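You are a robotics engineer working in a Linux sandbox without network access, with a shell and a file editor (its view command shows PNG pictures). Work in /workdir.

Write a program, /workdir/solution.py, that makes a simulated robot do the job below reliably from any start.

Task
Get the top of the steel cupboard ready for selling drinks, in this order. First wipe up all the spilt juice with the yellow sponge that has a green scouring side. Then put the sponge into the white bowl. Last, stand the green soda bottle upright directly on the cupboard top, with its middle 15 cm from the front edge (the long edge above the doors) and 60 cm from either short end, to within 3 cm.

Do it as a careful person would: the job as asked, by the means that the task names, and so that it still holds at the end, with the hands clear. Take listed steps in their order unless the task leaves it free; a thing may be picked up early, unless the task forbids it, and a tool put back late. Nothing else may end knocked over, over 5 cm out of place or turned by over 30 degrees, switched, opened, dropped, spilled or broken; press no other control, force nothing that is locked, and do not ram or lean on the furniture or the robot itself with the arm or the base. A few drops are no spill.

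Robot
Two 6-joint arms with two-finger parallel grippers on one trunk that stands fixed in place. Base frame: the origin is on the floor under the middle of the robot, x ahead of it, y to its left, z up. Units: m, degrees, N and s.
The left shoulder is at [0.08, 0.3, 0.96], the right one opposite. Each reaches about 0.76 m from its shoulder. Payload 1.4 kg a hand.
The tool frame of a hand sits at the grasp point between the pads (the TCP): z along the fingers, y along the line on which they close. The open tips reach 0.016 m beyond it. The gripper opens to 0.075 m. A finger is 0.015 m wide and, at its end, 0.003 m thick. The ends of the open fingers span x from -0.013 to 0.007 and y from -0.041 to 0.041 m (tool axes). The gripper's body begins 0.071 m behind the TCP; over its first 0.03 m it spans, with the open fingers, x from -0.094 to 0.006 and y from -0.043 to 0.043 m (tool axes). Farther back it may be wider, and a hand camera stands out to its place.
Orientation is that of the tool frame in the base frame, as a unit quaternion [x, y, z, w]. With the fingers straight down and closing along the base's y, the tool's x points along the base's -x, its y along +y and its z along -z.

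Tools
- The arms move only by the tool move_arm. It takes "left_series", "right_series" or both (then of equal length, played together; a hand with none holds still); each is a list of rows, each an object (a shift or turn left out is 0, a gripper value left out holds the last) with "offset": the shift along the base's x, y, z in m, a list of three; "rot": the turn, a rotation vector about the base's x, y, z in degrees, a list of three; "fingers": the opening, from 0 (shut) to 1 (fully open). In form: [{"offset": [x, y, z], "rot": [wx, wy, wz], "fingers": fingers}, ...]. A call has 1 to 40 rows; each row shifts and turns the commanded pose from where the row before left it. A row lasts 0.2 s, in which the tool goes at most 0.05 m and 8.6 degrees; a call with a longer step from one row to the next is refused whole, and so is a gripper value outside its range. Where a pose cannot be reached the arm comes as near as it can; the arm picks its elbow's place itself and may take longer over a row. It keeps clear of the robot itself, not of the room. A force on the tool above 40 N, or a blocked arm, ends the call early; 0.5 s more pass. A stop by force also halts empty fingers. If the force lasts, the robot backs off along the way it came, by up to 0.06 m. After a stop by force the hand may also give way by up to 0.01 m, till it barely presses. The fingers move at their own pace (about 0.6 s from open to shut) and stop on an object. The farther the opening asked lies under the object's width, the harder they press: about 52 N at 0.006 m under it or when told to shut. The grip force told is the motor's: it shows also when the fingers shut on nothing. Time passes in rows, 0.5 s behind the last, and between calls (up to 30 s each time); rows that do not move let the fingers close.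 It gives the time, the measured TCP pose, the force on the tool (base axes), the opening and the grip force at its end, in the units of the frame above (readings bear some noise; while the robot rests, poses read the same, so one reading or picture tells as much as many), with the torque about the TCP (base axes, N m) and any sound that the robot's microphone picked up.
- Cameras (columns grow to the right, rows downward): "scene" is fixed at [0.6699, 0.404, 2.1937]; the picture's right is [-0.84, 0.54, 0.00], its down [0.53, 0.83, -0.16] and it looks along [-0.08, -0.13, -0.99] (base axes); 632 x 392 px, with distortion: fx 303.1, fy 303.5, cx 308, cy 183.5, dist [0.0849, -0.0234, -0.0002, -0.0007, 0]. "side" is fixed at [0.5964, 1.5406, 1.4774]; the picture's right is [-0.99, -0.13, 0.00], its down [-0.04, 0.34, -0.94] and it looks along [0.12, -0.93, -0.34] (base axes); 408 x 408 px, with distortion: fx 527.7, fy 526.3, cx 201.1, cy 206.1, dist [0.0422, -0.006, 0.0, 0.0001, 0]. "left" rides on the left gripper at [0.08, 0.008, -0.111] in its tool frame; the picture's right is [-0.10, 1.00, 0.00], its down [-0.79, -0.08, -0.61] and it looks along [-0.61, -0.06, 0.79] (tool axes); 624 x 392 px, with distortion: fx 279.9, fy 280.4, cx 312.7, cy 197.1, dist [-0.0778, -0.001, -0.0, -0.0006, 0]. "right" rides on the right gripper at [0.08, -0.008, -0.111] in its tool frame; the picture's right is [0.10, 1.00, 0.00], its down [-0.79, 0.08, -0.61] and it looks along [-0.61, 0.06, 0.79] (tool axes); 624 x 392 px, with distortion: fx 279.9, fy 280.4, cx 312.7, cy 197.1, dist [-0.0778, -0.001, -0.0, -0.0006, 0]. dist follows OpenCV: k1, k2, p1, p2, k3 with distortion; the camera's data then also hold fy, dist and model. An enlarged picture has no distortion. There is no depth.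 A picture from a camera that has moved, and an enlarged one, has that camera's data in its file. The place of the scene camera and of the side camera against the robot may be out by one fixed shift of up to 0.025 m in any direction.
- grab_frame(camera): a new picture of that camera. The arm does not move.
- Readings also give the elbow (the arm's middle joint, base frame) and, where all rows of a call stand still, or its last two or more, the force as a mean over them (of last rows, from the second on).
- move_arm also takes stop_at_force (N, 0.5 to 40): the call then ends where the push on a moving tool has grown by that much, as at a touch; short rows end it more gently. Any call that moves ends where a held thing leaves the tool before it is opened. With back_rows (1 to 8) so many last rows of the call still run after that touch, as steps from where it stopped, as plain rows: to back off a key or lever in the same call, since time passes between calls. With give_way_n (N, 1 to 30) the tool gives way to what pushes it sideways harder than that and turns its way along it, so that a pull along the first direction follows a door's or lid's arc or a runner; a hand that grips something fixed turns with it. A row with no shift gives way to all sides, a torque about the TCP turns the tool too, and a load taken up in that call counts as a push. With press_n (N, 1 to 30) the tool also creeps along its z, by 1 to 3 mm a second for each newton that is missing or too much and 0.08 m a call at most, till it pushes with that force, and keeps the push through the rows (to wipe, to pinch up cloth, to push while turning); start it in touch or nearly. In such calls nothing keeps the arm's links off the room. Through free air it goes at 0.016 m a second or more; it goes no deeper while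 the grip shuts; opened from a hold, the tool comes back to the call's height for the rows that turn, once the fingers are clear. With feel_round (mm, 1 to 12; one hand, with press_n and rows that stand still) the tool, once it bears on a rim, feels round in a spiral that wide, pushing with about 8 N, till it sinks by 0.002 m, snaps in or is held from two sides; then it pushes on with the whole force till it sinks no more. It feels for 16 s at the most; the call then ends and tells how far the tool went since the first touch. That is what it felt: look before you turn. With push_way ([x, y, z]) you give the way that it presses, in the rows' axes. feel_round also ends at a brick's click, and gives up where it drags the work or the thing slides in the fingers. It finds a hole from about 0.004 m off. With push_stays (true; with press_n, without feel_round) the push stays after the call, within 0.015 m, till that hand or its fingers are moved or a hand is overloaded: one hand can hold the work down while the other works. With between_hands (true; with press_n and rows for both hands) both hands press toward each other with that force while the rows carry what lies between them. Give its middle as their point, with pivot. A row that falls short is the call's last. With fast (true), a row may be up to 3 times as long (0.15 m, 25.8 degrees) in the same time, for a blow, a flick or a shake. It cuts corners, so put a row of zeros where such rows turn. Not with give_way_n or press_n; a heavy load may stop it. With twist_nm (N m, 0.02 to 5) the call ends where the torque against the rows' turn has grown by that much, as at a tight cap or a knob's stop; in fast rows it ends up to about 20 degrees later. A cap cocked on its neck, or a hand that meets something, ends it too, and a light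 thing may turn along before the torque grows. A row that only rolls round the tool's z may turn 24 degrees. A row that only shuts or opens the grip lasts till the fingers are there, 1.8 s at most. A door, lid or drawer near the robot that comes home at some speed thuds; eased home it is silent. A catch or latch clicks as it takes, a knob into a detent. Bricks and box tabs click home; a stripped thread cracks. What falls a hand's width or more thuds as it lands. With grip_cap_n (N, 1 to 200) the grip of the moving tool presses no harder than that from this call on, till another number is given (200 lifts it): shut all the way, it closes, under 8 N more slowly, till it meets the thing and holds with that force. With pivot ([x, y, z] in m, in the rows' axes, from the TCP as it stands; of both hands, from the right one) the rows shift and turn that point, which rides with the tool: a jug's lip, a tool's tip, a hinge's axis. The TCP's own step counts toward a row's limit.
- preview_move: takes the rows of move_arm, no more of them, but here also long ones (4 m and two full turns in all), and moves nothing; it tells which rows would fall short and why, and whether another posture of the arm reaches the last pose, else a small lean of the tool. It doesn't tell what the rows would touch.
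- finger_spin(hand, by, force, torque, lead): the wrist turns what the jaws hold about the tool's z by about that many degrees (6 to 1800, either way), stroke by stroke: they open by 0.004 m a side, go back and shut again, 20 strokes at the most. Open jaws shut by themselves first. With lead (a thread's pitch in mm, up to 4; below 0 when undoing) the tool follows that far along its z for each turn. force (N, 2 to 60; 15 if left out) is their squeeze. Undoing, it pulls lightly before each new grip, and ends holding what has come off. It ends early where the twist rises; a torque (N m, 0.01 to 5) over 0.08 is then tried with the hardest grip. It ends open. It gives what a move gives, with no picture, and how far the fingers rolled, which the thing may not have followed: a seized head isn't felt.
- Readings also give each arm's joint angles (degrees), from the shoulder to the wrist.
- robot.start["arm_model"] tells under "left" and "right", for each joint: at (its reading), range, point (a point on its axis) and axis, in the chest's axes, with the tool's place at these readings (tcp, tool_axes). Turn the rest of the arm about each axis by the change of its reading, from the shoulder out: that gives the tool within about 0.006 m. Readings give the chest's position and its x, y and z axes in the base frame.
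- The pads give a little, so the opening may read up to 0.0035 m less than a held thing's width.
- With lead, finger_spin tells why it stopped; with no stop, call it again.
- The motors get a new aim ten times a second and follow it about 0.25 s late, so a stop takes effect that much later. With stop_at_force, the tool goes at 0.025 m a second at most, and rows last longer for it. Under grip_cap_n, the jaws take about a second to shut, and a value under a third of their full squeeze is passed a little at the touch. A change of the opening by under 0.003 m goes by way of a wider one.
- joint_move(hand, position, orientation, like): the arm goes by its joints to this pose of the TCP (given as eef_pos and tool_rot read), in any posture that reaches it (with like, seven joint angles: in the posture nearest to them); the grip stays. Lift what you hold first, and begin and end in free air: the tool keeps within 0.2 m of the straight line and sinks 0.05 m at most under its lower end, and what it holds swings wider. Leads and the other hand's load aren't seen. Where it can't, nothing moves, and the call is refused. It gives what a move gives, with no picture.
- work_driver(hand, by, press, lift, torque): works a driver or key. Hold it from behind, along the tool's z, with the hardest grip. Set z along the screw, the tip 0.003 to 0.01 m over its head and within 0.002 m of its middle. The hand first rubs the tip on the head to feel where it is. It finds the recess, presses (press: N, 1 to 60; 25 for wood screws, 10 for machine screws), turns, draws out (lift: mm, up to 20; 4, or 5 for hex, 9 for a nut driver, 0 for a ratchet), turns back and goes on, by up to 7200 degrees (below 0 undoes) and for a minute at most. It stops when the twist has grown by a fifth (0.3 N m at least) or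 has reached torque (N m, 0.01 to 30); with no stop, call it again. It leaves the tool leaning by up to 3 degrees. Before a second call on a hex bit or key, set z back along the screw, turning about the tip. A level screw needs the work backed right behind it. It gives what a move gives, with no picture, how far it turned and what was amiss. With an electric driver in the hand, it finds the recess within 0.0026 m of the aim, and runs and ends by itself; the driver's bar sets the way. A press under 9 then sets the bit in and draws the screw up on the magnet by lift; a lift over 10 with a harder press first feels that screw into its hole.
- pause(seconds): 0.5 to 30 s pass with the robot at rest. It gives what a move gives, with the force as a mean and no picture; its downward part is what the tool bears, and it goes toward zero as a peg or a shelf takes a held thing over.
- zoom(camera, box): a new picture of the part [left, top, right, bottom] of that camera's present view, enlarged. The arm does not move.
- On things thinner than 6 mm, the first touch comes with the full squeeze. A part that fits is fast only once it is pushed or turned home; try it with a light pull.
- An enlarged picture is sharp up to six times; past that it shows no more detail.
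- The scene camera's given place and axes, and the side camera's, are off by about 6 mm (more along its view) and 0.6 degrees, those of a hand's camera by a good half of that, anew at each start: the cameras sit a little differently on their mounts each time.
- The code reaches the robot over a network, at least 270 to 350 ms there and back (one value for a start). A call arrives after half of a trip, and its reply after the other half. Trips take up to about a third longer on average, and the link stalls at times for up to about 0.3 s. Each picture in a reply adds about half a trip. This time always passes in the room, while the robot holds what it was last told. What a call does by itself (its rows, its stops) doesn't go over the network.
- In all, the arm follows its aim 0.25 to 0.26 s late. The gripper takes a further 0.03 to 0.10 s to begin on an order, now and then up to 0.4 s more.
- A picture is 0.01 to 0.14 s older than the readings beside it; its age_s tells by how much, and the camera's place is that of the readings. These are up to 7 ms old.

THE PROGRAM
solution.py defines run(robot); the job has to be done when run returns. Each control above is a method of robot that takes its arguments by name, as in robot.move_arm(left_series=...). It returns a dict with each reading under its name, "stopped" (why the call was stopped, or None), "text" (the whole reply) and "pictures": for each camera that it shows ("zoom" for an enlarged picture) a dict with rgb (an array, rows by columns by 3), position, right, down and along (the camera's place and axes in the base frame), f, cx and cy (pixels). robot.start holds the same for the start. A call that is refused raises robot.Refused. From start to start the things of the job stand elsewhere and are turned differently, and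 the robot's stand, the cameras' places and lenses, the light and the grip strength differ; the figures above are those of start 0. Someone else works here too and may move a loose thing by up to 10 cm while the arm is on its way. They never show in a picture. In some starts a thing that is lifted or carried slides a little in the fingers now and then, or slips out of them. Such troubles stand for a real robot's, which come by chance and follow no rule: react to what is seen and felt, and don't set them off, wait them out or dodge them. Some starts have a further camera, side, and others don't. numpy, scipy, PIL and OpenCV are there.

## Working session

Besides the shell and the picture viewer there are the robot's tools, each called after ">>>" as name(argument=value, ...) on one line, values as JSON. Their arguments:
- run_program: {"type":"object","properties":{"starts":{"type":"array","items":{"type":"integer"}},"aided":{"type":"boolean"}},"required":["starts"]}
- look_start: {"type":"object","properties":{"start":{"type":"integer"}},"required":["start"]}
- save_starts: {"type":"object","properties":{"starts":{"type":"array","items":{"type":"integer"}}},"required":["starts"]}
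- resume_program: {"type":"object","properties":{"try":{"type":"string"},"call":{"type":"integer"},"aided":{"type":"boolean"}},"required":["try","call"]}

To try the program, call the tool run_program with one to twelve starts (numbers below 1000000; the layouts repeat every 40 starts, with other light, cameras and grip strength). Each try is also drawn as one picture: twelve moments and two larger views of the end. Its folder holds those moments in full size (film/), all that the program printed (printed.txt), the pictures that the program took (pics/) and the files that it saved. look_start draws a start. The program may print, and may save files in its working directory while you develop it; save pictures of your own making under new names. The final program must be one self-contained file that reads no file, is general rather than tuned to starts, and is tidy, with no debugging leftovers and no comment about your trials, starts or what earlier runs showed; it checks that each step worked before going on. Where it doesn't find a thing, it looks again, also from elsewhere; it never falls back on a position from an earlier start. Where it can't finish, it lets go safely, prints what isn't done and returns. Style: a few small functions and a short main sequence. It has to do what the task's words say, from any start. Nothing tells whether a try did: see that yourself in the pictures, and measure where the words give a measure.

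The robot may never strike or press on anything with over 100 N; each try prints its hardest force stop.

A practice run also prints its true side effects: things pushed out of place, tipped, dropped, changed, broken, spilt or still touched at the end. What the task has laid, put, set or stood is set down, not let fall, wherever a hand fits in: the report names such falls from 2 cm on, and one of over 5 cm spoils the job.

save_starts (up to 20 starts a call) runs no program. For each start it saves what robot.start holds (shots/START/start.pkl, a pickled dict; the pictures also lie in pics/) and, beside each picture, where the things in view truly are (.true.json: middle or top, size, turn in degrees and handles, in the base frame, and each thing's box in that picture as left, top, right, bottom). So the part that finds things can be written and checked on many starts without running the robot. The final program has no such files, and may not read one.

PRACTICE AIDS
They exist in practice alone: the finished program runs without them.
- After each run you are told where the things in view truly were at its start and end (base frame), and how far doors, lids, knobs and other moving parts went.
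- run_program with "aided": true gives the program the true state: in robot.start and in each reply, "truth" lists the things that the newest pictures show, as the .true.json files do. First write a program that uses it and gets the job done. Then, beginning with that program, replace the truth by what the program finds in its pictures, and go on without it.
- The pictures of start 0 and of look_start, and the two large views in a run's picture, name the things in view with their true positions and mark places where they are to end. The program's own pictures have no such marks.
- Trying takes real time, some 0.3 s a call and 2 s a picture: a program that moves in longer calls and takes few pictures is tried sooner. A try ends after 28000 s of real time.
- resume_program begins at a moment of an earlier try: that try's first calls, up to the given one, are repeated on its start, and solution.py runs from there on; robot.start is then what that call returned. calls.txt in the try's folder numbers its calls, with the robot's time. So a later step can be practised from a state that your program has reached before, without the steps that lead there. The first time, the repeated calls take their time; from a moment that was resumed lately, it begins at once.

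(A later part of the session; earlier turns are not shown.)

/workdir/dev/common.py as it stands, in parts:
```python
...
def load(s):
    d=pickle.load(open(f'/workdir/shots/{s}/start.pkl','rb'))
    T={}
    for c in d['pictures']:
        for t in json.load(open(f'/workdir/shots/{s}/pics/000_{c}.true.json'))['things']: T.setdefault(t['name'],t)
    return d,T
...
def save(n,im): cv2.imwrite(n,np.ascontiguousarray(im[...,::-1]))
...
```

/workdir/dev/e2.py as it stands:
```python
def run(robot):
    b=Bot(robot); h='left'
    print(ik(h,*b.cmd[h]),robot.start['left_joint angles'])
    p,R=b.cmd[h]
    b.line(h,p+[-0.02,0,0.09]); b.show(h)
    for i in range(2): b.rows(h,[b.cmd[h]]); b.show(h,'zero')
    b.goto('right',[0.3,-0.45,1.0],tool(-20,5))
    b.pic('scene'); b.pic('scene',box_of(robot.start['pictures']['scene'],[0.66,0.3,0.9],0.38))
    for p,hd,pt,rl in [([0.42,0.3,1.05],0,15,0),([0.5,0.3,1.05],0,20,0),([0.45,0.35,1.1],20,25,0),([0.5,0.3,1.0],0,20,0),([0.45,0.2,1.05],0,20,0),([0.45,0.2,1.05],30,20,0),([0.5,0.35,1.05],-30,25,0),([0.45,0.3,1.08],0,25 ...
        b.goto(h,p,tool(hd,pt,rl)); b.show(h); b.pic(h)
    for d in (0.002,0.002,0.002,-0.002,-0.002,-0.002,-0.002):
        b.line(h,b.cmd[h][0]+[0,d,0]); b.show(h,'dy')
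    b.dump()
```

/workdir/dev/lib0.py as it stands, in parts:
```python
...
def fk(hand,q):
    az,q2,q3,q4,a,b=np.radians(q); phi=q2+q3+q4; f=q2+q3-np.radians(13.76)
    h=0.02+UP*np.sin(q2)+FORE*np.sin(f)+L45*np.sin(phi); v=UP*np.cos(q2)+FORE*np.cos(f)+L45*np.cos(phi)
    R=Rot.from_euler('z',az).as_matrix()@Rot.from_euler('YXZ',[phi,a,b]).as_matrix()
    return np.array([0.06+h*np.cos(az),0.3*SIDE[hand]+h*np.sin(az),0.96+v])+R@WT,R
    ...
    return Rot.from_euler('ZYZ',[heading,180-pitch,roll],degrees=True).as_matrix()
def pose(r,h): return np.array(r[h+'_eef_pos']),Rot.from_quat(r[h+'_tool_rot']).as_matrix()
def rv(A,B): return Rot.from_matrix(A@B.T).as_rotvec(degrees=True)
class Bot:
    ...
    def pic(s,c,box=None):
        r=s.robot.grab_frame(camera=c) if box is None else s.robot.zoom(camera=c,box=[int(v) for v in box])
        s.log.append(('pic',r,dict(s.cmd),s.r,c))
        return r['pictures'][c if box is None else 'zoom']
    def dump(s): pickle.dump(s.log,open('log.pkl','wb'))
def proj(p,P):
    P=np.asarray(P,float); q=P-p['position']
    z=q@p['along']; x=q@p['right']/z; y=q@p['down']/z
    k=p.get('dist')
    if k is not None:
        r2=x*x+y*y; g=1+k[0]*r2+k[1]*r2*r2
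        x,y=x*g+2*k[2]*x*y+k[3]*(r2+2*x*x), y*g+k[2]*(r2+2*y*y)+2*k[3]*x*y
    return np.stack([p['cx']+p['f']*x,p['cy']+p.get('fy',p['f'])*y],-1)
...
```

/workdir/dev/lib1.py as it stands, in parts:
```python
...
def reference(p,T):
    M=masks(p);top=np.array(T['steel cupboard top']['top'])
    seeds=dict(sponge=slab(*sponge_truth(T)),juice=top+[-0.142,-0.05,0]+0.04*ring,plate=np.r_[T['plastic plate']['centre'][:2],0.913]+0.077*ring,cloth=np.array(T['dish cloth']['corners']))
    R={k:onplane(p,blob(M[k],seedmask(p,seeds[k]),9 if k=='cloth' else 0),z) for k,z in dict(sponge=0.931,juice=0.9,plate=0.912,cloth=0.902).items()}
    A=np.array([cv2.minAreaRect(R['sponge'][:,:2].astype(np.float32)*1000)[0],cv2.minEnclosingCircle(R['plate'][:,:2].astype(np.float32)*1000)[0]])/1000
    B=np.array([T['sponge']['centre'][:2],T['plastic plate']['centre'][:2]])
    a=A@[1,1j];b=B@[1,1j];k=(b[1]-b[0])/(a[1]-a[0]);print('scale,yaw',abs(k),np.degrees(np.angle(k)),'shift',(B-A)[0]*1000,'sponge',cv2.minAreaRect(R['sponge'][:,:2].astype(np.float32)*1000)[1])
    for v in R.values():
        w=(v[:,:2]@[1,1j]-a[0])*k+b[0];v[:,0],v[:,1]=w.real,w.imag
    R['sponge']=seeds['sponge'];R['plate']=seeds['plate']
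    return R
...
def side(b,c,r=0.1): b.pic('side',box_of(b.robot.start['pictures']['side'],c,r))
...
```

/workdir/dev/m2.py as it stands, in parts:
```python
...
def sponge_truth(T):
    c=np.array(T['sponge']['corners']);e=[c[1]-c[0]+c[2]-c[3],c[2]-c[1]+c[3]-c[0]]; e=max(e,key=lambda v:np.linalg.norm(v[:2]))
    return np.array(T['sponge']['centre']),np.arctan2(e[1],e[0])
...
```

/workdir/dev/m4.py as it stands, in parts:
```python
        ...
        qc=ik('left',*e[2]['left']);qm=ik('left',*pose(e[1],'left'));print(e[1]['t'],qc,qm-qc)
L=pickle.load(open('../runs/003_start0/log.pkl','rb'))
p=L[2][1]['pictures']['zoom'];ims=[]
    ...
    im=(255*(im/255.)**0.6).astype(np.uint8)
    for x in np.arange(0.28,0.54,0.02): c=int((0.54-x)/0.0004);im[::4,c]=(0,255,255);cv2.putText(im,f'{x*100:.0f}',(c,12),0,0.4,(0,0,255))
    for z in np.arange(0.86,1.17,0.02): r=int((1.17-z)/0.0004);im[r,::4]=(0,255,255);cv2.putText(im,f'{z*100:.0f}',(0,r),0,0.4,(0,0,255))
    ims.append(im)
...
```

```bash
cd /workdir/dev; cat > m5.py <<'E'
from common import *
from lib0 import fk
np.set_printoptions(precision=3,suppress=True,linewidth=200)
S=sorted(int(x) for x in os.listdir('../shots'));G=[];vis=[]
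for s in S:
    d,T=load(s);p=d['pictures']['scene'];top=np.array(T['steel cupboard top']['top']);H,W=p['rgb'].shape[:2]
    def v(y):
        uv=proj(p,top+np.array([[x,y,0] for x in np.linspace(-0.29,0.3,60)]));return int(((uv>2)&(uv<[W-2,H-2])).all(1).sum())
    vis.append((s,v(0.63),v(-0.63),len(d['pictures'])))
    for h in('left','right'):
        im=d['pictures'][h]['rgb'][335:365,250:380].reshape(-1,3).astype(float).mean(0);G.append([np.log(im[0]/im[1]),np.log(im[2]/im[1]),im[1]])
    if s>1000 and s<1044: print(s,p['position'],p['f'],top,T['sponge']['centre'],p['rgb'].shape,d['pictures']['left']['f'],d['pictures']['left']['rgb'].shape)
print([x for x in vis if min(x[1:3])<10 or x[3]<4]);G=np.array(G);print(G.min(0),np.median(G,0),G.max(0))
e=[]
for s in S:
    d,T=load(s)
    for h,sg in(('left',1),('right',-1)):
        j=d[h+'_joint angles'];e.append(fk(h,[-sg*j[0],j[1],j[3],j[4],-sg*(j[5]-90),-sg*j[6]])[0]-d[h+'_eef_pos'])
print(np.abs(e).max(0))
L=pickle.load(open('../runs/003_start0/log.pkl','rb'));p=L[1][1]['pictures']['zoom']
xs=np.arange(0.65,0.5,-0.0004);zs=np.arange(1.18,0.89,-0.0004);Z,X=np.meshgrid(zs,xs,indexing='ij')
uv=proj(p,np.stack([X,np.full_like(X,-0.15),Z],-1)).astype(np.float32);im=cv2.remap(p['rgb'],uv[...,0],uv[...,1],cv2.INTER_CUBIC)
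for x in np.arange(0.51,0.65,0.01): c=int((0.65-x)/0.0004);im[::5,c]=(0,255,255);cv2.putText(im,f'{x*100:.0f}',(c,12),0,0.35,(0,0,255))
for z in np.arange(0.9,1.18,0.01): r=int((1.18-z)/0.0004);im[r,::5]=(0,255,255);cv2.putText(im,f'{z*100:.0f}',(0,r),0,0.35,(0,0,255))
save('v.png',im)
E
python3 m5.py
```

```text
1040 [0.665 0.326 2.213] 318.9 [0.742 0.1   0.9  ] [0.548, 0.253, 0.916] (392, 632, 3) 279.9 (392, 624, 3)
1041 [0.825 0.281 2.237] 470.8 [0.792 0.15  0.9  ] [0.55, 0.343, 0.916] (392, 632, 3) 279.9 (392, 624, 3)
1042 [ 0.519 -0.007  2.206] 299.8 [0.742 0.15  0.9  ] [0.581, 0.319, 0.916] (392, 632, 3) 279.9 (392, 624, 3)
1043 [ 0.477 -0.278  2.182] 288.5 [0.742 0.05  0.9  ] [0.519, 0.216, 0.916] (392, 632, 3) 279.9 (392, 624, 3)
[(20, 2, 35, 4), (1047, 17, 8, 4)]
[ 0.035 -0.484 35.157] [ 0.118 -0.09  48.844] [ 0.283 -0.019 76.975]
[0.001 0.    0.001]
```

View /workdir/dev/v.png

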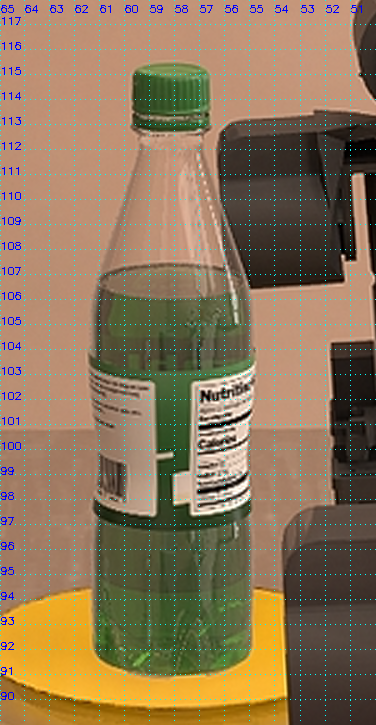

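```bash
mkdir -p /workdir/src; cd /workdir/src; cat > a_head.py <<'E'
"""Wipe up the juice, put the sponge into the bowl, stand the bottle at its place.

Places are measured in the overhead picture. A hand camera then tells how the
hand really stands against them, so that the errors of both drop out.
"""
from collections import namedtuple

import cv2
import numpy as np
from scipy import ndimage, optimize, signal
from scipy.spatial.transform import Rotation

TOP = 0.90                          # height of the cupboard top
TOP_LENGTH, TOP_DEPTH = 1.21, 0.60
GOAL_FROM_FRONT = 0.15
SPONGE_LENGTH, SPONGE_WIDTH, SPONGE_HEIGHT = 0.091, 0.061, 0.031
BOWL_RADIUS, BOWL_HEIGHT = 0.074, 0.068
BOTTLE_RADIUS, BOTTLE_HEIGHT, CAP_RADIUS, BOTTLE_WEIGHT = 0.032, 0.236, 0.016, 5.1
UP = np.array([0.0, 0.0, 1.0])

Top = namedtuple("Top", "front middle")             # x of the front edge, y midway between the ends
Sponge = namedtuple("Sponge", "place heading")


class GiveUp(Exception):
    """A step cannot be finished."""


def unit(heading):
    """Level unit vector for a heading in degrees."""
    return np.array([np.cos(np.radians(heading)), np.sin(np.radians(heading)), 0.0])


def at(place, height):
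    """The point at this height over a place on the cupboard top."""
    return np.array([place[0], place[1], TOP + height])


def apart(a, b):
    """Level distance between two places."""
    return float(np.hypot(a[0] - b[0], a[1] - b[1]))


def ring(centre, radius):
    return centre + radius * np.array([unit(a) for a in range(0, 360, 10)])


E
cat > b_vision.py <<'E'
# ---------------------------------------------------------------- pictures

def lens(pic):
    matrix = np.array([[pic["f"], 0, pic["cx"]], [0, pic.get("fy", pic["f"]), pic["cy"]], [0, 0, 1]])
    return matrix, np.asarray(pic.get("dist", np.zeros(5)), float)


def camera_axes(pic):
    return np.column_stack([pic["right"], pic["down"], pic["along"]])


def project(pic, points):
    """Pixels of base-frame points; far off the picture for those that the lens cannot see."""
    matrix, (k1, k2, p1, p2, k3) = lens(pic)
    x, y, z = np.moveaxis((points - pic["position"]) @ camera_axes(pic), -1, 0)
    seen = np.hypot(x, y) < 1.9 * z
    x, y = x / np.where(seen, z, 1), y / np.where(seen, z, 1)
    r2 = x * x + y * y
    grow = 1 + r2 * (k1 + r2 * (k2 + r2 * k3))
    u = x * grow + 2 * p1 * x * y + p2 * (r2 + 2 * x * x)
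    v = y * grow + 2 * p2 * x * y + p1 * (r2 + 2 * y * y)
    pixels = np.stack([u, v], -1) * np.diag(matrix)[:2] + matrix[:2, 2]
    return np.where(seen[..., None], pixels, -1e4)


def tints(rgb, steel):
    """Redness, blueness and brightness of each pixel against the bare steel among the marked ones."""
    logs = np.log(rgb.astype(np.float32) + 4)
    red, blue, bright = logs[..., 0] - logs[..., 1], logs[..., 2] - logs[..., 1], logs[..., 1]
    steel = steel & (bright > 3.9) & (red > -0.1) & (red < 0.35) & (blue > -0.35) & (blue < 0.05)
    if steel.sum() < 200:
        return red - 0.12, blue + 0.12, bright - 5.0
    return tuple(layer - np.median(layer[steel]) for layer in (red, blue, bright))


def greenness(red, blue):
    return np.minimum(-red, 0.1 - blue)


def blobs(mask, least):
    """The connected parts of a mask that have at least so many pixels."""
    labels, _ = ndimage.label(mask)
    sizes = np.bincount(labels.ravel())
    return [labels == k for k in np.flatnonzero(sizes >= least) if k]


class Plan:
    """A picture redrawn as a plan of one level plane: rows run along x, columns along y."""

    def __init__(self, pic, height, centre, half, step=0.002):
        self.step = step
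        half = np.broadcast_to(half, 2)
        self.x, self.y = np.meshgrid(*(centre[k] + np.arange(-half[k], half[k], step) for k in (0, 1)),
                                     indexing="ij")
        pixels = project(pic, np.dstack([self.x, self.y, np.full_like(self.x, TOP + height)]))
        self.seen = ((pixels >= 1) & (pixels <= np.array(pic["rgb"].shape[1::-1]) - 2)).all(-1)
        u, v = np.moveaxis(pixels.astype(np.float32), -1, 0)
        smooth = cv2.GaussianBlur(pic["rgb"], (0, 0), 0.7)
        rgb = cv2.remap(smooth, u, v, cv2.INTER_LINEAR, borderMode=cv2.BORDER_REPLICATE)
        inner = self.within(centre, min(half.min(), 0.2))
        self.red, self.blue, self.bright = tints(rgb, self.seen & inner)

    def cells(self, length):
        return max(1, int(round(length / self.step)))

    def within(self, place, radius):
        return np.hypot(self.x - place[0], self.y - place[1]) <= radius

    def on(self, top, margin):
        return (self.seen & (self.x > top.front + margin) & (self.x < top.front + TOP_DEPTH - margin)
                & (abs(self.y - top.middle) < TOP_LENGTH / 2 - margin))

    def grown(self, mask, length):
        return ndimage.distance_transform_edt(~mask) * self.step <= length if mask.any() else mask

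    def points(self, mask):
        return np.column_stack([self.x[mask], self.y[mask]])

    def peak(self, score):
        k = np.unravel_index(np.argmax(score), score.shape)
        return np.array([self.x[k], self.y[k]]), score[k]

    def offsets(self, radius):
        line = np.arange(-self.cells(radius), self.cells(radius) + 1) * self.step
        return np.meshgrid(line, line, indexing="ij")


def plan_of_top(pic, height, top):
    return Plan(pic, height, (top.front + 0.18, top.middle), (0.33, 0.62))


# ---------------------------------------------------------------- finding things

def edge_strength(plan, axis):
    """How clearly bare steel begins at each cell, going along an axis: -1 to 1."""
    steelness = plan.bright - 2 * plan.red
    slope = ndimage.gaussian_filter(steelness, 1.5, order=(1 - axis, axis))
    return np.tanh(slope / 0.04) * ndimage.binary_erosion(plan.seen, iterations=4)


def find_top(pic):
    """The front edge and the middle of the cupboard top."""
    plan = Plan(pic, 0, (0.68, 0.1), (0.38, 0.9))
    xs, ys = plan.x[:, 0], plan.y[0]
    fronts = edge_strength(plan, 0)[:, abs(ys - 0.1) < 0.3].mean(1) * (xs < 0.65)
    if fronts.max() < 0.3:
        return None
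    front = np.average(xs, weights=np.maximum(fronts - 0.8 * fronts.max(), 0)
                       * (abs(xs - xs[fronts.argmax()]) < 0.01))
    ends = edge_strength(plan, 1)[(xs > front + 0.005) & (xs < front + 0.5)].mean(0)
    left, right = np.maximum(-ends, 0), np.maximum(ends, 0)
    length = ys[:, None] - ys[None, :]
    pairs = (left[:, None] + right[None, :]) * np.exp(-0.5 * ((length - TOP_LENGTH) / 0.05) ** 2)
    i, j = np.unravel_index(pairs.argmax(), pairs.shape)
    middles = [middle for middle, strength in ((ys[i] - TOP_LENGTH / 2, left[i]), (ys[j] + TOP_LENGTH / 2, right[j]))
               if strength > 0.08]
    return Top(front, np.mean(middles)) if middles else None


def rectangle(points):
    """Middle, length, width and heading of the smallest rectangle round some points."""
    middle, (length, width), heading = cv2.minAreaRect((1000 * points).astype(np.float32))
    if length < width:
        length, width, heading = width, length, heading + 90
    return np.array(middle) / 1000, length / 1000, width / 1000, heading


def find_sponge(pic, top):
    """The sponge, by the size of its green side."""
    plan = plan_of_top(pic, SPONGE_HEIGHT - 0.003, top)
    for blob in blobs((greenness(plan.red, plan.blue) > 0.2) & plan.on(top, -0.04), 600):
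        place, length, width, heading = rectangle(plan.points(blob))
        filled = blob.sum() * plan.step ** 2 / (length * width)
        if abs(length - SPONGE_LENGTH) < 0.012 and abs(width - SPONGE_WIDTH) < 0.012 and filled > 0.85:
            return Sponge(place, heading)
    return None


def find_bowl(pic, top):
    """The middle of the bowl: a circle of its rim's size with no colour inside."""
    plan = plan_of_top(pic, BOWL_HEIGHT, top)
    slope = sum(way * ndimage.gaussian_filter(plan.bright, 0.8, order=order)
                for way, order in ((1, (1, 0)), (1j, (0, 1))))
    edges = slope ** 2 / (abs(slope) ** 2 + 0.015 ** 2) * plan.seen
    dx, dy = plan.offsets(BOWL_RADIUS + 0.01)
    radius = np.hypot(dx, dy)
    rim = np.exp(-0.5 * ((radius - BOWL_RADIUS) / 0.0025) ** 2)
    inside = (abs(radius - BOWL_RADIUS + 0.01) < 0.004) * 1.0
    roundness = signal.fftconvolve(edges, rim * np.exp(-2j * np.arctan2(dy, dx)) / rim.sum(), "same").real
    white = (abs(plan.red) < 0.13) & (abs(plan.blue) < 0.13) & (plan.bright > -0.7)
    whiteness = signal.fftconvolve(white * 1.0, inside / inside.sum(), "same")
    place, score = plan.peak(roundness * (whiteness > 0.35) * plan.on(top, 0))
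    return place if score > 0.25 else None


def find_bottle(pic, top):
    """The place of the upright bottle, by its round, bright green cap."""
    plan = plan_of_top(pic, BOTTLE_HEIGHT, top)
    green = np.clip(greenness(plan.red, plan.blue) / 0.4, 0, 1) * np.clip(np.exp(plan.bright) / 0.5, 0, 1)
    radius = np.hypot(*plan.offsets(0.03))
    disc, around = radius < CAP_RADIUS - 0.002, (radius > CAP_RADIUS + 0.003) & (radius < 0.027)
    score = signal.fftconvolve(green * plan.seen, disc / disc.sum() - around / around.sum(), "same")
    place, best = plan.peak(score * plan.on(top, 0))
    return place if best > 0.5 else None


def juice_mask(plan, top):
    """Cells that are more orange than the steel round them, away from yellow and green things."""
    orange = plan.red - plan.blue
    coarse = ndimage.median_filter(orange[::plan.cells(0.01), ::plan.cells(0.01)], 17, mode="reflect")
    excess = orange - np.clip(cv2.resize(coarse, orange.shape[::-1]), -0.1, 0.15)
    others = (plan.blue < -0.55) | (greenness(plan.red, plan.blue) > 0.15) | (plan.bright < -0.9)
    return ((excess > 0.13) & (plan.red > 0.03) & (plan.blue < -0.05) & (plan.bright > -0.65)
            & plan.on(top, 0.008) & ~plan.grown(others, 0.008))


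def find_juice(pic, top):
    """Points all over the spill."""
    plan = plan_of_top(pic, 0, top)
    mask = ndimage.binary_opening(juice_mask(plan, top), iterations=2)
    parts = [plan.points(blob) for blob in blobs(mask, 100)]
    return max(parts, key=len) if parts else None


E
cd ../dev; cat > t_vis.py <<'E'
import sys,time
from common import *
exec(open('../src/a_head.py').read()+open('../src/b_vision.py').read())
from m2 import sponge_truth
np.set_printoptions(precision=1,suppress=True,linewidth=200)
E=[];ims=[];t0=time.time()
for s in sorted(int(x) for x in os.listdir('../shots')):
    d,T=load(s);p=d['pictures']['scene'];tt=np.array(T['steel cupboard top']['top'][:2])
    top=find_top(p)
    if top is None: print(s,'no top');continue
    sp,bw,bt,ju=find_sponge(p,top),find_bowl(p,top),find_bottle(p,top),find_juice(p,top)
    goal=np.array([top.front+0.15,top.middle])-(tt+[-0.145,0])
    ref=ju.mean(0)-(tt+[-0.142,-0.05]) if ju is not None else goal
    f=lambda a,n:np.full(2,np.nan) if a is None else a-T[n]['centre'][:2]-ref
    e=np.r_[goal-ref,f(sp and sp.place,'sponge'),f(bw,'cereal bowl'),f(bt,'soda bottle')]*1000
    ya=np.nan if sp is None else (sp.heading-np.degrees(sponge_truth(T)[1])+90)%180-90
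    E.append(np.r_[e,ya])
    if not(np.abs(e)<12).all() or ju is None or not 900<len(ju)<1600: print(s,e,round(ya,1),None if ju is None else len(ju))
E=np.array(E);print('mean',np.nanmean(E,0),'\nstd',np.nanstd(E,0),(time.time()-t0)/60)
E
python3 t_vis.py
```

```text
0 [  -2.8 -102.3   -1.4  -16.8    1.2  -16.3   -1.8  -18.3] -1.5 1370
1 [ -2.3 -23.8   0.9 -16.8   4.7 -22.8  -3.3 -19.8] 0.4 1332
2 [ -3.6 -19.1  -1.5 -16.8   0.4 -19.1  -4.6 -19.1] -0.4 1236
3 [ -1.7 -17.3  -2.8 -19.    0.3 -18.3   3.3 -19.3] -0.1 1343
4 [ -3.6 -21.2  -1.5 -18.4   0.4 -20.2  -6.6 -15.2] -1.6 1226
5 [ -4.6 -14.2  -4.6 -16.2   2.4 -17.2   0.4 -22.2] 0.3 1243
6 [ -3.1 -21.1  -1.5 -17.6   1.9 -19.1   3.9 -19.1] -0.3 1363
7 [  -3.8 -193.4   -2.   -17.5   -0.8  -18.4   -2.8  -19.4] 0.2 1212
8 [ -4.2 -19.5  -2.1 -15.5   3.8 -18.5  -5.2 -21.5] 0.6 1228
9 [ -2.  -18.9  -1.9 -18.2  -0.  -19.9  -1.  -20.9] 1.0 1303
10 [ -1.4 -17.1  -0.4 -17.1   2.6 -23.1  -6.4 -23.1] -1.3 1364
11 [ -4.4 -16.4  -0.8 -15.1   2.6 -20.4  -5.4 -22.4] -0.3 1259
12 [ -3.5 -19.7  -1.  -19.2   0.5 -20.7  -0.5 -19.7] 2.7 1309
13 [-39.1 -18.8  -1.3 -15.4   5.9 -18.8  -4.1 -22.8] 0.1 1384
14 [ -3.3 -18.2  -5.4 -15.3   1.7 -18.2  -2.3 -24.2] -0.9 1245
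15 [ -3.8 -18.5   2.4 -19.4   3.2 -23.5  -2.8 -22.5] -0.9 1345
16 [ -3.7 -32.1  -2.7 -18.1  -0.7 -15.1  -2.7 -16.1] 1.3 1191
17 [ -2.1 -14.6  -2.  -18.1   1.9 -20.6  -1.1 -20.6] -0.7 1352
18 [ -0.6 -19.   -1.4 -17.5   1.4 -20.    0.4 -21. ] 1.0 1332
19 [ -3.5 -15.3  -2.2 -14.8   0.5 -17.3  -0.5 -19.3] 0.1 1249
20 [ -58.4 -194.6   -1.3  -16.7    2.6  -16.6   -3.4  -18.6] -0.7 1319
21 [ -3.4 -27.2  -2.5 -17.    2.6 -18.2  -2.4 -17.2] -0.3 1225
22 [ -5.7 -10.7  -3.7 -13.7   3.3 -17.7  -2.7 -22.7] -1.3 1234
23 [  -2.4 -153.    -2.7  -18.9   -1.4  -16.    -3.4  -19. ] 0.0 1268
24 [ -3.1 -18.7  -0.8 -15.6   0.9 -20.7  -6.1 -18.7] -0.6 1259
25 [ -1.  -14.8  -1.5 -16.7   3.  -19.8  -4.  -20.8] 0.5 1215
26 [ -3.  -22.   -0.8 -18.9   1.  -21.   -2.  -18. ] -0.9 1339
27 [ -3.8 -17.4  -2.3 -16.4   1.2 -17.4  -0.8 -19.4] 0.0 1214
28 [ -3.8 -20.5  -0.8 -16.5   2.2 -18.5  -4.8 -20.5] 0.0 1209
29 [ -3.8 -17.1  -1.7 -16.4   2.2 -19.1  -6.8 -19.1] -0.0 1298
30 [ -0.8 -97.6  -4.  -17.8   2.2 -20.6  -1.8 -17.6] -0.2 1324
31 [   1.4 -191.1   -2.6  -18.1   -0.6  -18.1   -1.6  -17.1] -1.4 1355
32 [ -3.7 -22.6  -2.4 -17.1   0.3 -18.6  -2.7 -16.6] 0.2 1248
33 [ -2.  -25.4  -2.6 -17.2   0.  -16.4  -3.  -15.4] -0.2 1249
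34 [ -5.3  -9.7  -2.  -18.    0.7 -17.7  -4.3 -15.7] -1.8 1211
35 [ -5.  -32.4   nan   nan   3.  -19.4  -6.  -20.4] nan 1372
36 [ -0.9 -17.1  -1.8 -18.3  -0.9 -20.1  -1.9 -19.1] 0.1 1328
37 [ -2.7 -25.2  -2.  -17.6   2.3 -18.2  -1.7 -19.2] 0.4 1370
38 [ -1.7 -16.4   0.2 -17.4   2.3 -21.4  -2.7 -20.4] -0.5 1328
39 [  -4.3 -192.6   -2.3  -14.9    4.7  -16.6    0.7  -24.6] -0.8 1368
1040 [ -2.9 -29.3  -1.6 -18.1   3.1 -19.3   0.1 -19.3] -1.2 1374
1041 [ -1.7 -10.4  -0.9 -19.4  -0.7 -19.4  -0.7 -18.4] 0.0 1341
1042 [ -5.7 -19.3  -2.8 -16.    2.3 -17.3  -4.7 -19.3] -2.0 1197
1043 [ -0.6 -17.9  -1.3 -16.3   3.4 -22.9  -5.6 -23.9] -0.8 1312
1044 [ -2.  -15.4  -3.1 -18.3  -2.  -18.4  -3.  -19.4] -0.3 1202
1045 [ -3.1 -20.4  -1.5 -16.6   1.9 -19.4  -4.1 -18.4] -0.8 1205
1046 [  -2.8 -195.5   -3.4  -16.7    0.2  -17.5   -3.8  -23.5] 1.0 1361
1047 [  -5.6 -245.2   -2.5  -15.8    3.4  -16.2   -2.6  -21.2] 0.2 1300
1048 [ -2.5 -89.4  -0.4 -14.8   3.5 -14.4  -1.5 -19.4] -1.5 1224
1049 [ -3.6 -20.4  -0.7 -14.6   2.4 -23.4  -0.6 -26.4] -0.1 1362
1050 [ -1.5 -22.1   0.5 -18.1   0.5 -20.1  -0.5 -20.1] -1.3 1320
1051 [  0.7 -16.5  -5.8 -18.6  -2.3 -18.5  -2.3 -18.5] -0.0 1195
1052 [  0.3 -17.2  -0.3 -18.2   4.3 -20.2  -2.7 -23.2] -0.1 1348
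1053 [ -3.3 -31.3  -2.2 -16.8   1.7 -17.3  -0.3 -17.3] 1.2 1366
1054 [ -5.6 -91.7   nan   nan   1.4 -15.7  -4.6 -19.7] nan 1215
1055 [  -2.2 -353.7   -1.2  -19.5    0.8  -18.7   -1.2  -17.7] -0.0 1173
1056 [ -76.6 -155.3   -1.   -18.2   -1.6  -18.3   -1.6  -17.3] -0.5 1281
1057 [  -2.5 -200.9   -4.5  -19.2    1.5  -18.9    2.5  -20.9] 0.8 1319
1058 [ -3.7 -14.2  -3.1 -17.5   2.3 -15.2   1.3 -22.2] 1.5 1368
1059 [ -1.6 -21.    0.2 -17.7   0.4 -21.   -4.6 -17. ] -0.2 1238
mean [ -5.6 -55.9  -1.8 -17.2   1.5 -18.9  -2.4 -19.8  -0.2] 
std [12.6 73.9  1.4  1.4  1.7  2.   2.3  2.4  0.9] 0.4848422368367513
```

```bash
cd /workdir && ls -la . src dev runs && cat src/a_head.py src/b_vision.py
```

```text
.:
total 44
drwxr-xr-x  8 agent agent  4096 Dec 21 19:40 .
drwxr-xr-x 22 root  root   4096 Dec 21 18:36 ..
drwxr-xr-x  2 agent agent  4096 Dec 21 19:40 dev
drwxr-xr-x  2 agent agent  4096 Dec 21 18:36 pics
drwxr-xr-x 12 agent agent  4096 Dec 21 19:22 runs
drwxr-xr-x 62 agent agent  4096 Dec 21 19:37 shots
-rw-r--r--  1 agent agent 11904 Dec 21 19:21 solution.py
drwxr-xr-x  2 agent agent  4096 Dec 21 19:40 src
drwxr-xr-x  3 agent agent  4096 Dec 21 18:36 start0

dev:
total 9360
drwxr-xr-x 2 agent agent    4096 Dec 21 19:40 .
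drwxr-xr-x 8 agent agent    4096 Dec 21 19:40 ..
-rw-r--r-- 1 agent agent    1202 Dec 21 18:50 common.py
-rw-r--r-- 1 agent agent     906 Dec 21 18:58 e2.py
-rw-r--r-- 1 agent agent    2209 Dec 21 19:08 e3.py
-rw-r--r-- 1 agent agent    2021 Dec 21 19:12 e4.py
-rw-r--r-- 1 agent agent    1904 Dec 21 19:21 e5.py
-rw-r--r-- 1 agent agent     460 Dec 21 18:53 kin.py
-rw-r--r-- 1 agent agent    3988 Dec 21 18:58 lib0.py
-rw-r--r-- 1 agent agent    6012 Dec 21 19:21 lib1.py
-rw-r--r-- 1 agent agent    2005 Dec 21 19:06 m1.py
-rw-r--r-- 1 agent agent    5430 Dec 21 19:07 m2.py
-rw-r--r-- 1 agent agent    1041 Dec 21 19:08 m3.py
-rw-r--r-- 1 agent agent    1014 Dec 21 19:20 m4.py
-rw-r--r-- 1 agent agent    1738 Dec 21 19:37 m5.py
-rw-r--r-- 1 agent agent 2379935 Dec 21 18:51 o0.png
-rw-r--r-- 1 agent agent 2352740 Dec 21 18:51 o1.png
-rw-r--r-- 1 agent agent 2323463 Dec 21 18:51 o2.png
-rw-r--r-- 1 agent agent  742880 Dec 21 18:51 o3.png
-rw-r--r-- 1 agent agent    1383 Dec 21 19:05 ov.py
-rw-r--r-- 1 agent agent     811 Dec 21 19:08 sheet.py
-rw-r--r-- 1 agent agent    1155 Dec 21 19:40 t_vis.py
-rw-r--r-- 1 agent agent     889 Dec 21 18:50 tab.py
-rw-r--r-- 1 agent agent  371570 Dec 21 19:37 v.png
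-rw-r--r-- 1 agent agent 1313409 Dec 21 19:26 v1.png

runs:
total 48
drwxr-xr-x 12 agent agent 4096 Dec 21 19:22 .
drwxr-xr-x  8 agent agent 4096 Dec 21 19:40 ..
drwxr-xr-x  4 agent agent 4096 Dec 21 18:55 003_start0
drwxr-xr-x  4 agent agent 4096 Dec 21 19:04 004_start0
drwxr-xr-x  4 agent agent 4096 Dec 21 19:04 004_start2
drwxr-xr-x  4 agent agent 4096 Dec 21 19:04 004_start6
drwxr-xr-x  4 agent agent 4096 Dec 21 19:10 005_start0
drwxr-xr-x  4 agent agent 4096 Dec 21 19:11 005_start8
drwxr-xr-x  4 agent agent 4096 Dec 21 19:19 006_start13
drwxr-xr-x  4 agent agent 4096 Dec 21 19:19 006_start8
drwxr-xr-x  4 agent agent 4096 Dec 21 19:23 007_start0
drwxr-xr-x  4 agent agent 4096 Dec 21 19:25 007_start4

src:
total 24
drwxr-xr-x 2 agent agent 4096 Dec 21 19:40 .
drwxr-xr-x 8 agent agent 4096 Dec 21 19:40 ..
-rw-r--r-- 1 agent agent 1480 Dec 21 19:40 a_head.py
-rw-r--r-- 1 agent agent 8550 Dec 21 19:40 b_vision.py
"""Wipe up the juice, put the sponge into the bowl, stand the bottle at its place.

Places are measured in the overhead picture. A hand camera then tells how the
hand really stands against them, so that the errors of both drop out.
"""
from collections import namedtuple

import cv2
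import numpy as np
from scipy import ndimage, optimize, signal
from scipy.spatial.transform import Rotation

TOP = 0.90                          # height of the cupboard top
TOP_LENGTH, TOP_DEPTH = 1.21, 0.60
GOAL_FROM_FRONT = 0.15
SPONGE_LENGTH, SPONGE_WIDTH, SPONGE_HEIGHT = 0.091, 0.061, 0.031
BOWL_RADIUS, BOWL_HEIGHT = 0.074, 0.068
BOTTLE_RADIUS, BOTTLE_HEIGHT, CAP_RADIUS, BOTTLE_WEIGHT = 0.032, 0.236, 0.016, 5.1
UP = np.array([0.0, 0.0, 1.0])

Top = namedtuple("Top", "front middle")             # x of the front edge, y midway between the ends
Sponge = namedtuple("Sponge", "place heading")


class GiveUp(Exception):
    """A step cannot be finished."""


def unit(heading):
    """Level unit vector for a heading in degrees."""
    return np.array([np.cos(np.radians(heading)), np.sin(np.radians(heading)), 0.0])


def at(place, height):
    """The point at this height over a place on the cupboard top."""
    return np.array([place[0], place[1], TOP + height])


def apart(a, b):
    """Level distance between two places."""
    return float(np.hypot(a[0] - b[0], a[1] - b[1]))


def ring(centre, radius):
    return centre + radius * np.array([unit(a) for a in range(0, 360, 10)])


# ---------------------------------------------------------------- pictures

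def lens(pic):
    matrix = np.array([[pic["f"], 0, pic["cx"]], [0, pic.get("fy", pic["f"]), pic["cy"]], [0, 0, 1]])
    return matrix, np.asarray(pic.get("dist", np.zeros(5)), float)


def camera_axes(pic):
    return np.column_stack([pic["right"], pic["down"], pic["along"]])


def project(pic, points):
    """Pixels of base-frame points; far off the picture for those that the lens cannot see."""
    matrix, (k1, k2, p1, p2, k3) = lens(pic)
    x, y, z = np.moveaxis((points - pic["position"]) @ camera_axes(pic), -1, 0)
    seen = np.hypot(x, y) < 1.9 * z
    x, y = x / np.where(seen, z, 1), y / np.where(seen, z, 1)
    r2 = x * x + y * y
    grow = 1 + r2 * (k1 + r2 * (k2 + r2 * k3))
    u = x * grow + 2 * p1 * x * y + p2 * (r2 + 2 * x * x)
    v = y * grow + 2 * p2 * x * y + p1 * (r2 + 2 * y * y)
    pixels = np.stack([u, v], -1) * np.diag(matrix)[:2] + matrix[:2, 2]
    return np.where(seen[..., None], pixels, -1e4)


def tints(rgb, steel):
    """Redness, blueness and brightness of each pixel against the bare steel among the marked ones."""
    logs = np.log(rgb.astype(np.float32) + 4)
    red, blue, bright = logs[..., 0] - logs[..., 1], logs[..., 2] - logs[..., 1], logs[..., 1]
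    steel = steel & (bright > 3.9) & (red > -0.1) & (red < 0.35) & (blue > -0.35) & (blue < 0.05)
    if steel.sum() < 200:
        return red - 0.12, blue + 0.12, bright - 5.0
    return tuple(layer - np.median(layer[steel]) for layer in (red, blue, bright))


def greenness(red, blue):
    return np.minimum(-red, 0.1 - blue)


def blobs(mask, least):
    """The connected parts of a mask that have at least so many pixels."""
    labels, _ = ndimage.label(mask)
    sizes = np.bincount(labels.ravel())
    return [labels == k for k in np.flatnonzero(sizes >= least) if k]


class Plan:
    """A picture redrawn as a plan of one level plane: rows run along x, columns along y."""

    def __init__(self, pic, height, centre, half, step=0.002):
        self.step = step
        half = np.broadcast_to(half, 2)
        self.x, self.y = np.meshgrid(*(centre[k] + np.arange(-half[k], half[k], step) for k in (0, 1)),
                                     indexing="ij")
        pixels = project(pic, np.dstack([self.x, self.y, np.full_like(self.x, TOP + height)]))
        self.seen = ((pixels >= 1) & (pixels <= np.array(pic["rgb"].shape[1::-1]) - 2)).all(-1)
        u, v = np.moveaxis(pixels.astype(np.float32), -1, 0)
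        smooth = cv2.GaussianBlur(pic["rgb"], (0, 0), 0.7)
        rgb = cv2.remap(smooth, u, v, cv2.INTER_LINEAR, borderMode=cv2.BORDER_REPLICATE)
        inner = self.within(centre, min(half.min(), 0.2))
        self.red, self.blue, self.bright = tints(rgb, self.seen & inner)

    def cells(self, length):
        return max(1, int(round(length / self.step)))

    def within(self, place, radius):
        return np.hypot(self.x - place[0], self.y - place[1]) <= radius

    def on(self, top, margin):
        return (self.seen & (self.x > top.front + margin) & (self.x < top.front + TOP_DEPTH - margin)
                & (abs(self.y - top.middle) < TOP_LENGTH / 2 - margin))

    def grown(self, mask, length):
        return ndimage.distance_transform_edt(~mask) * self.step <= length if mask.any() else mask

    def points(self, mask):
        return np.column_stack([self.x[mask], self.y[mask]])

    def peak(self, score):
        k = np.unravel_index(np.argmax(score), score.shape)
        return np.array([self.x[k], self.y[k]]), score[k]

    def offsets(self, radius):
        line = np.arange(-self.cells(radius), self.cells(radius) + 1) * self.step
        return np.meshgrid(line, line, indexing="ij")


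def plan_of_top(pic, height, top):
    return Plan(pic, height, (top.front + 0.18, top.middle), (0.33, 0.62))


# ---------------------------------------------------------------- finding things

def edge_strength(plan, axis):
    """How clearly bare steel begins at each cell, going along an axis: -1 to 1."""
    steelness = plan.bright - 2 * plan.red
    slope = ndimage.gaussian_filter(steelness, 1.5, order=(1 - axis, axis))
    return np.tanh(slope / 0.04) * ndimage.binary_erosion(plan.seen, iterations=4)


def find_top(pic):
    """The front edge and the middle of the cupboard top."""
    plan = Plan(pic, 0, (0.68, 0.1), (0.38, 0.9))
    xs, ys = plan.x[:, 0], plan.y[0]
    fronts = edge_strength(plan, 0)[:, abs(ys - 0.1) < 0.3].mean(1) * (xs < 0.65)
    if fronts.max() < 0.3:
        return None
    front = np.average(xs, weights=np.maximum(fronts - 0.8 * fronts.max(), 0)
                       * (abs(xs - xs[fronts.argmax()]) < 0.01))
    ends = edge_strength(plan, 1)[(xs > front + 0.005) & (xs < front + 0.5)].mean(0)
    left, right = np.maximum(-ends, 0), np.maximum(ends, 0)
    length = ys[:, None] - ys[None, :]
    pairs = (left[:, None] + right[None, :]) * np.exp(-0.5 * ((length - TOP_LENGTH) / 0.05) ** 2)
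    i, j = np.unravel_index(pairs.argmax(), pairs.shape)
    middles = [middle for middle, strength in ((ys[i] - TOP_LENGTH / 2, left[i]), (ys[j] + TOP_LENGTH / 2, right[j]))
               if strength > 0.08]
    return Top(front, np.mean(middles)) if middles else None


def rectangle(points):
    """Middle, length, width and heading of the smallest rectangle round some points."""
    middle, (length, width), heading = cv2.minAreaRect((1000 * points).astype(np.float32))
    if length < width:
        length, width, heading = width, length, heading + 90
    return np.array(middle) / 1000, length / 1000, width / 1000, heading


def find_sponge(pic, top):
    """The sponge, by the size of its green side."""
    plan = plan_of_top(pic, SPONGE_HEIGHT - 0.003, top)
    for blob in blobs((greenness(plan.red, plan.blue) > 0.2) & plan.on(top, -0.04), 600):
        place, length, width, heading = rectangle(plan.points(blob))
        filled = blob.sum() * plan.step ** 2 / (length * width)
        if abs(length - SPONGE_LENGTH) < 0.012 and abs(width - SPONGE_WIDTH) < 0.012 and filled > 0.85:
            return Sponge(place, heading)
    return None


def find_bowl(pic, top):
    """The middle of the bowl: a circle of its rim's size with no colour inside."""
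    plan = plan_of_top(pic, BOWL_HEIGHT, top)
    slope = sum(way * ndimage.gaussian_filter(plan.bright, 0.8, order=order)
                for way, order in ((1, (1, 0)), (1j, (0, 1))))
    edges = slope ** 2 / (abs(slope) ** 2 + 0.015 ** 2) * plan.seen
    dx, dy = plan.offsets(BOWL_RADIUS + 0.01)
    radius = np.hypot(dx, dy)
    rim = np.exp(-0.5 * ((radius - BOWL_RADIUS) / 0.0025) ** 2)
    inside = (abs(radius - BOWL_RADIUS + 0.01) < 0.004) * 1.0
    roundness = signal.fftconvolve(edges, rim * np.exp(-2j * np.arctan2(dy, dx)) / rim.sum(), "same").real
    white = (abs(plan.red) < 0.13) & (abs(plan.blue) < 0.13) & (plan.bright > -0.7)
    whiteness = signal.fftconvolve(white * 1.0, inside / inside.sum(), "same")
    place, score = plan.peak(roundness * (whiteness > 0.35) * plan.on(top, 0))
    return place if score > 0.25 else None


def find_bottle(pic, top):
    """The place of the upright bottle, by its round, bright green cap."""
    plan = plan_of_top(pic, BOTTLE_HEIGHT, top)
    green = np.clip(greenness(plan.red, plan.blue) / 0.4, 0, 1) * np.clip(np.exp(plan.bright) / 0.5, 0, 1)
    radius = np.hypot(*plan.offsets(0.03))
    disc, around = radius < CAP_RADIUS - 0.002, (radius > CAP_RADIUS + 0.003) & (radius < 0.027)
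    score = signal.fftconvolve(green * plan.seen, disc / disc.sum() - around / around.sum(), "same")
    place, best = plan.peak(score * plan.on(top, 0))
    return place if best > 0.5 else None


def juice_mask(plan, top):
    """Cells that are more orange than the steel round them, away from yellow and green things."""
    orange = plan.red - plan.blue
    coarse = ndimage.median_filter(orange[::plan.cells(0.01), ::plan.cells(0.01)], 17, mode="reflect")
    excess = orange - np.clip(cv2.resize(coarse, orange.shape[::-1]), -0.1, 0.15)
    others = (plan.blue < -0.55) | (greenness(plan.red, plan.blue) > 0.15) | (plan.bright < -0.9)
    return ((excess > 0.13) & (plan.red > 0.03) & (plan.blue < -0.05) & (plan.bright > -0.65)
            & plan.on(top, 0.008) & ~plan.grown(others, 0.008))


def find_juice(pic, top):
    """Points all over the spill."""
    plan = plan_of_top(pic, 0, top)
    mask = ndimage.binary_opening(juice_mask(plan, top), iterations=2)
    parts = [plan.points(blob) for blob in blobs(mask, 100)]
    return max(parts, key=len) if parts else None
```

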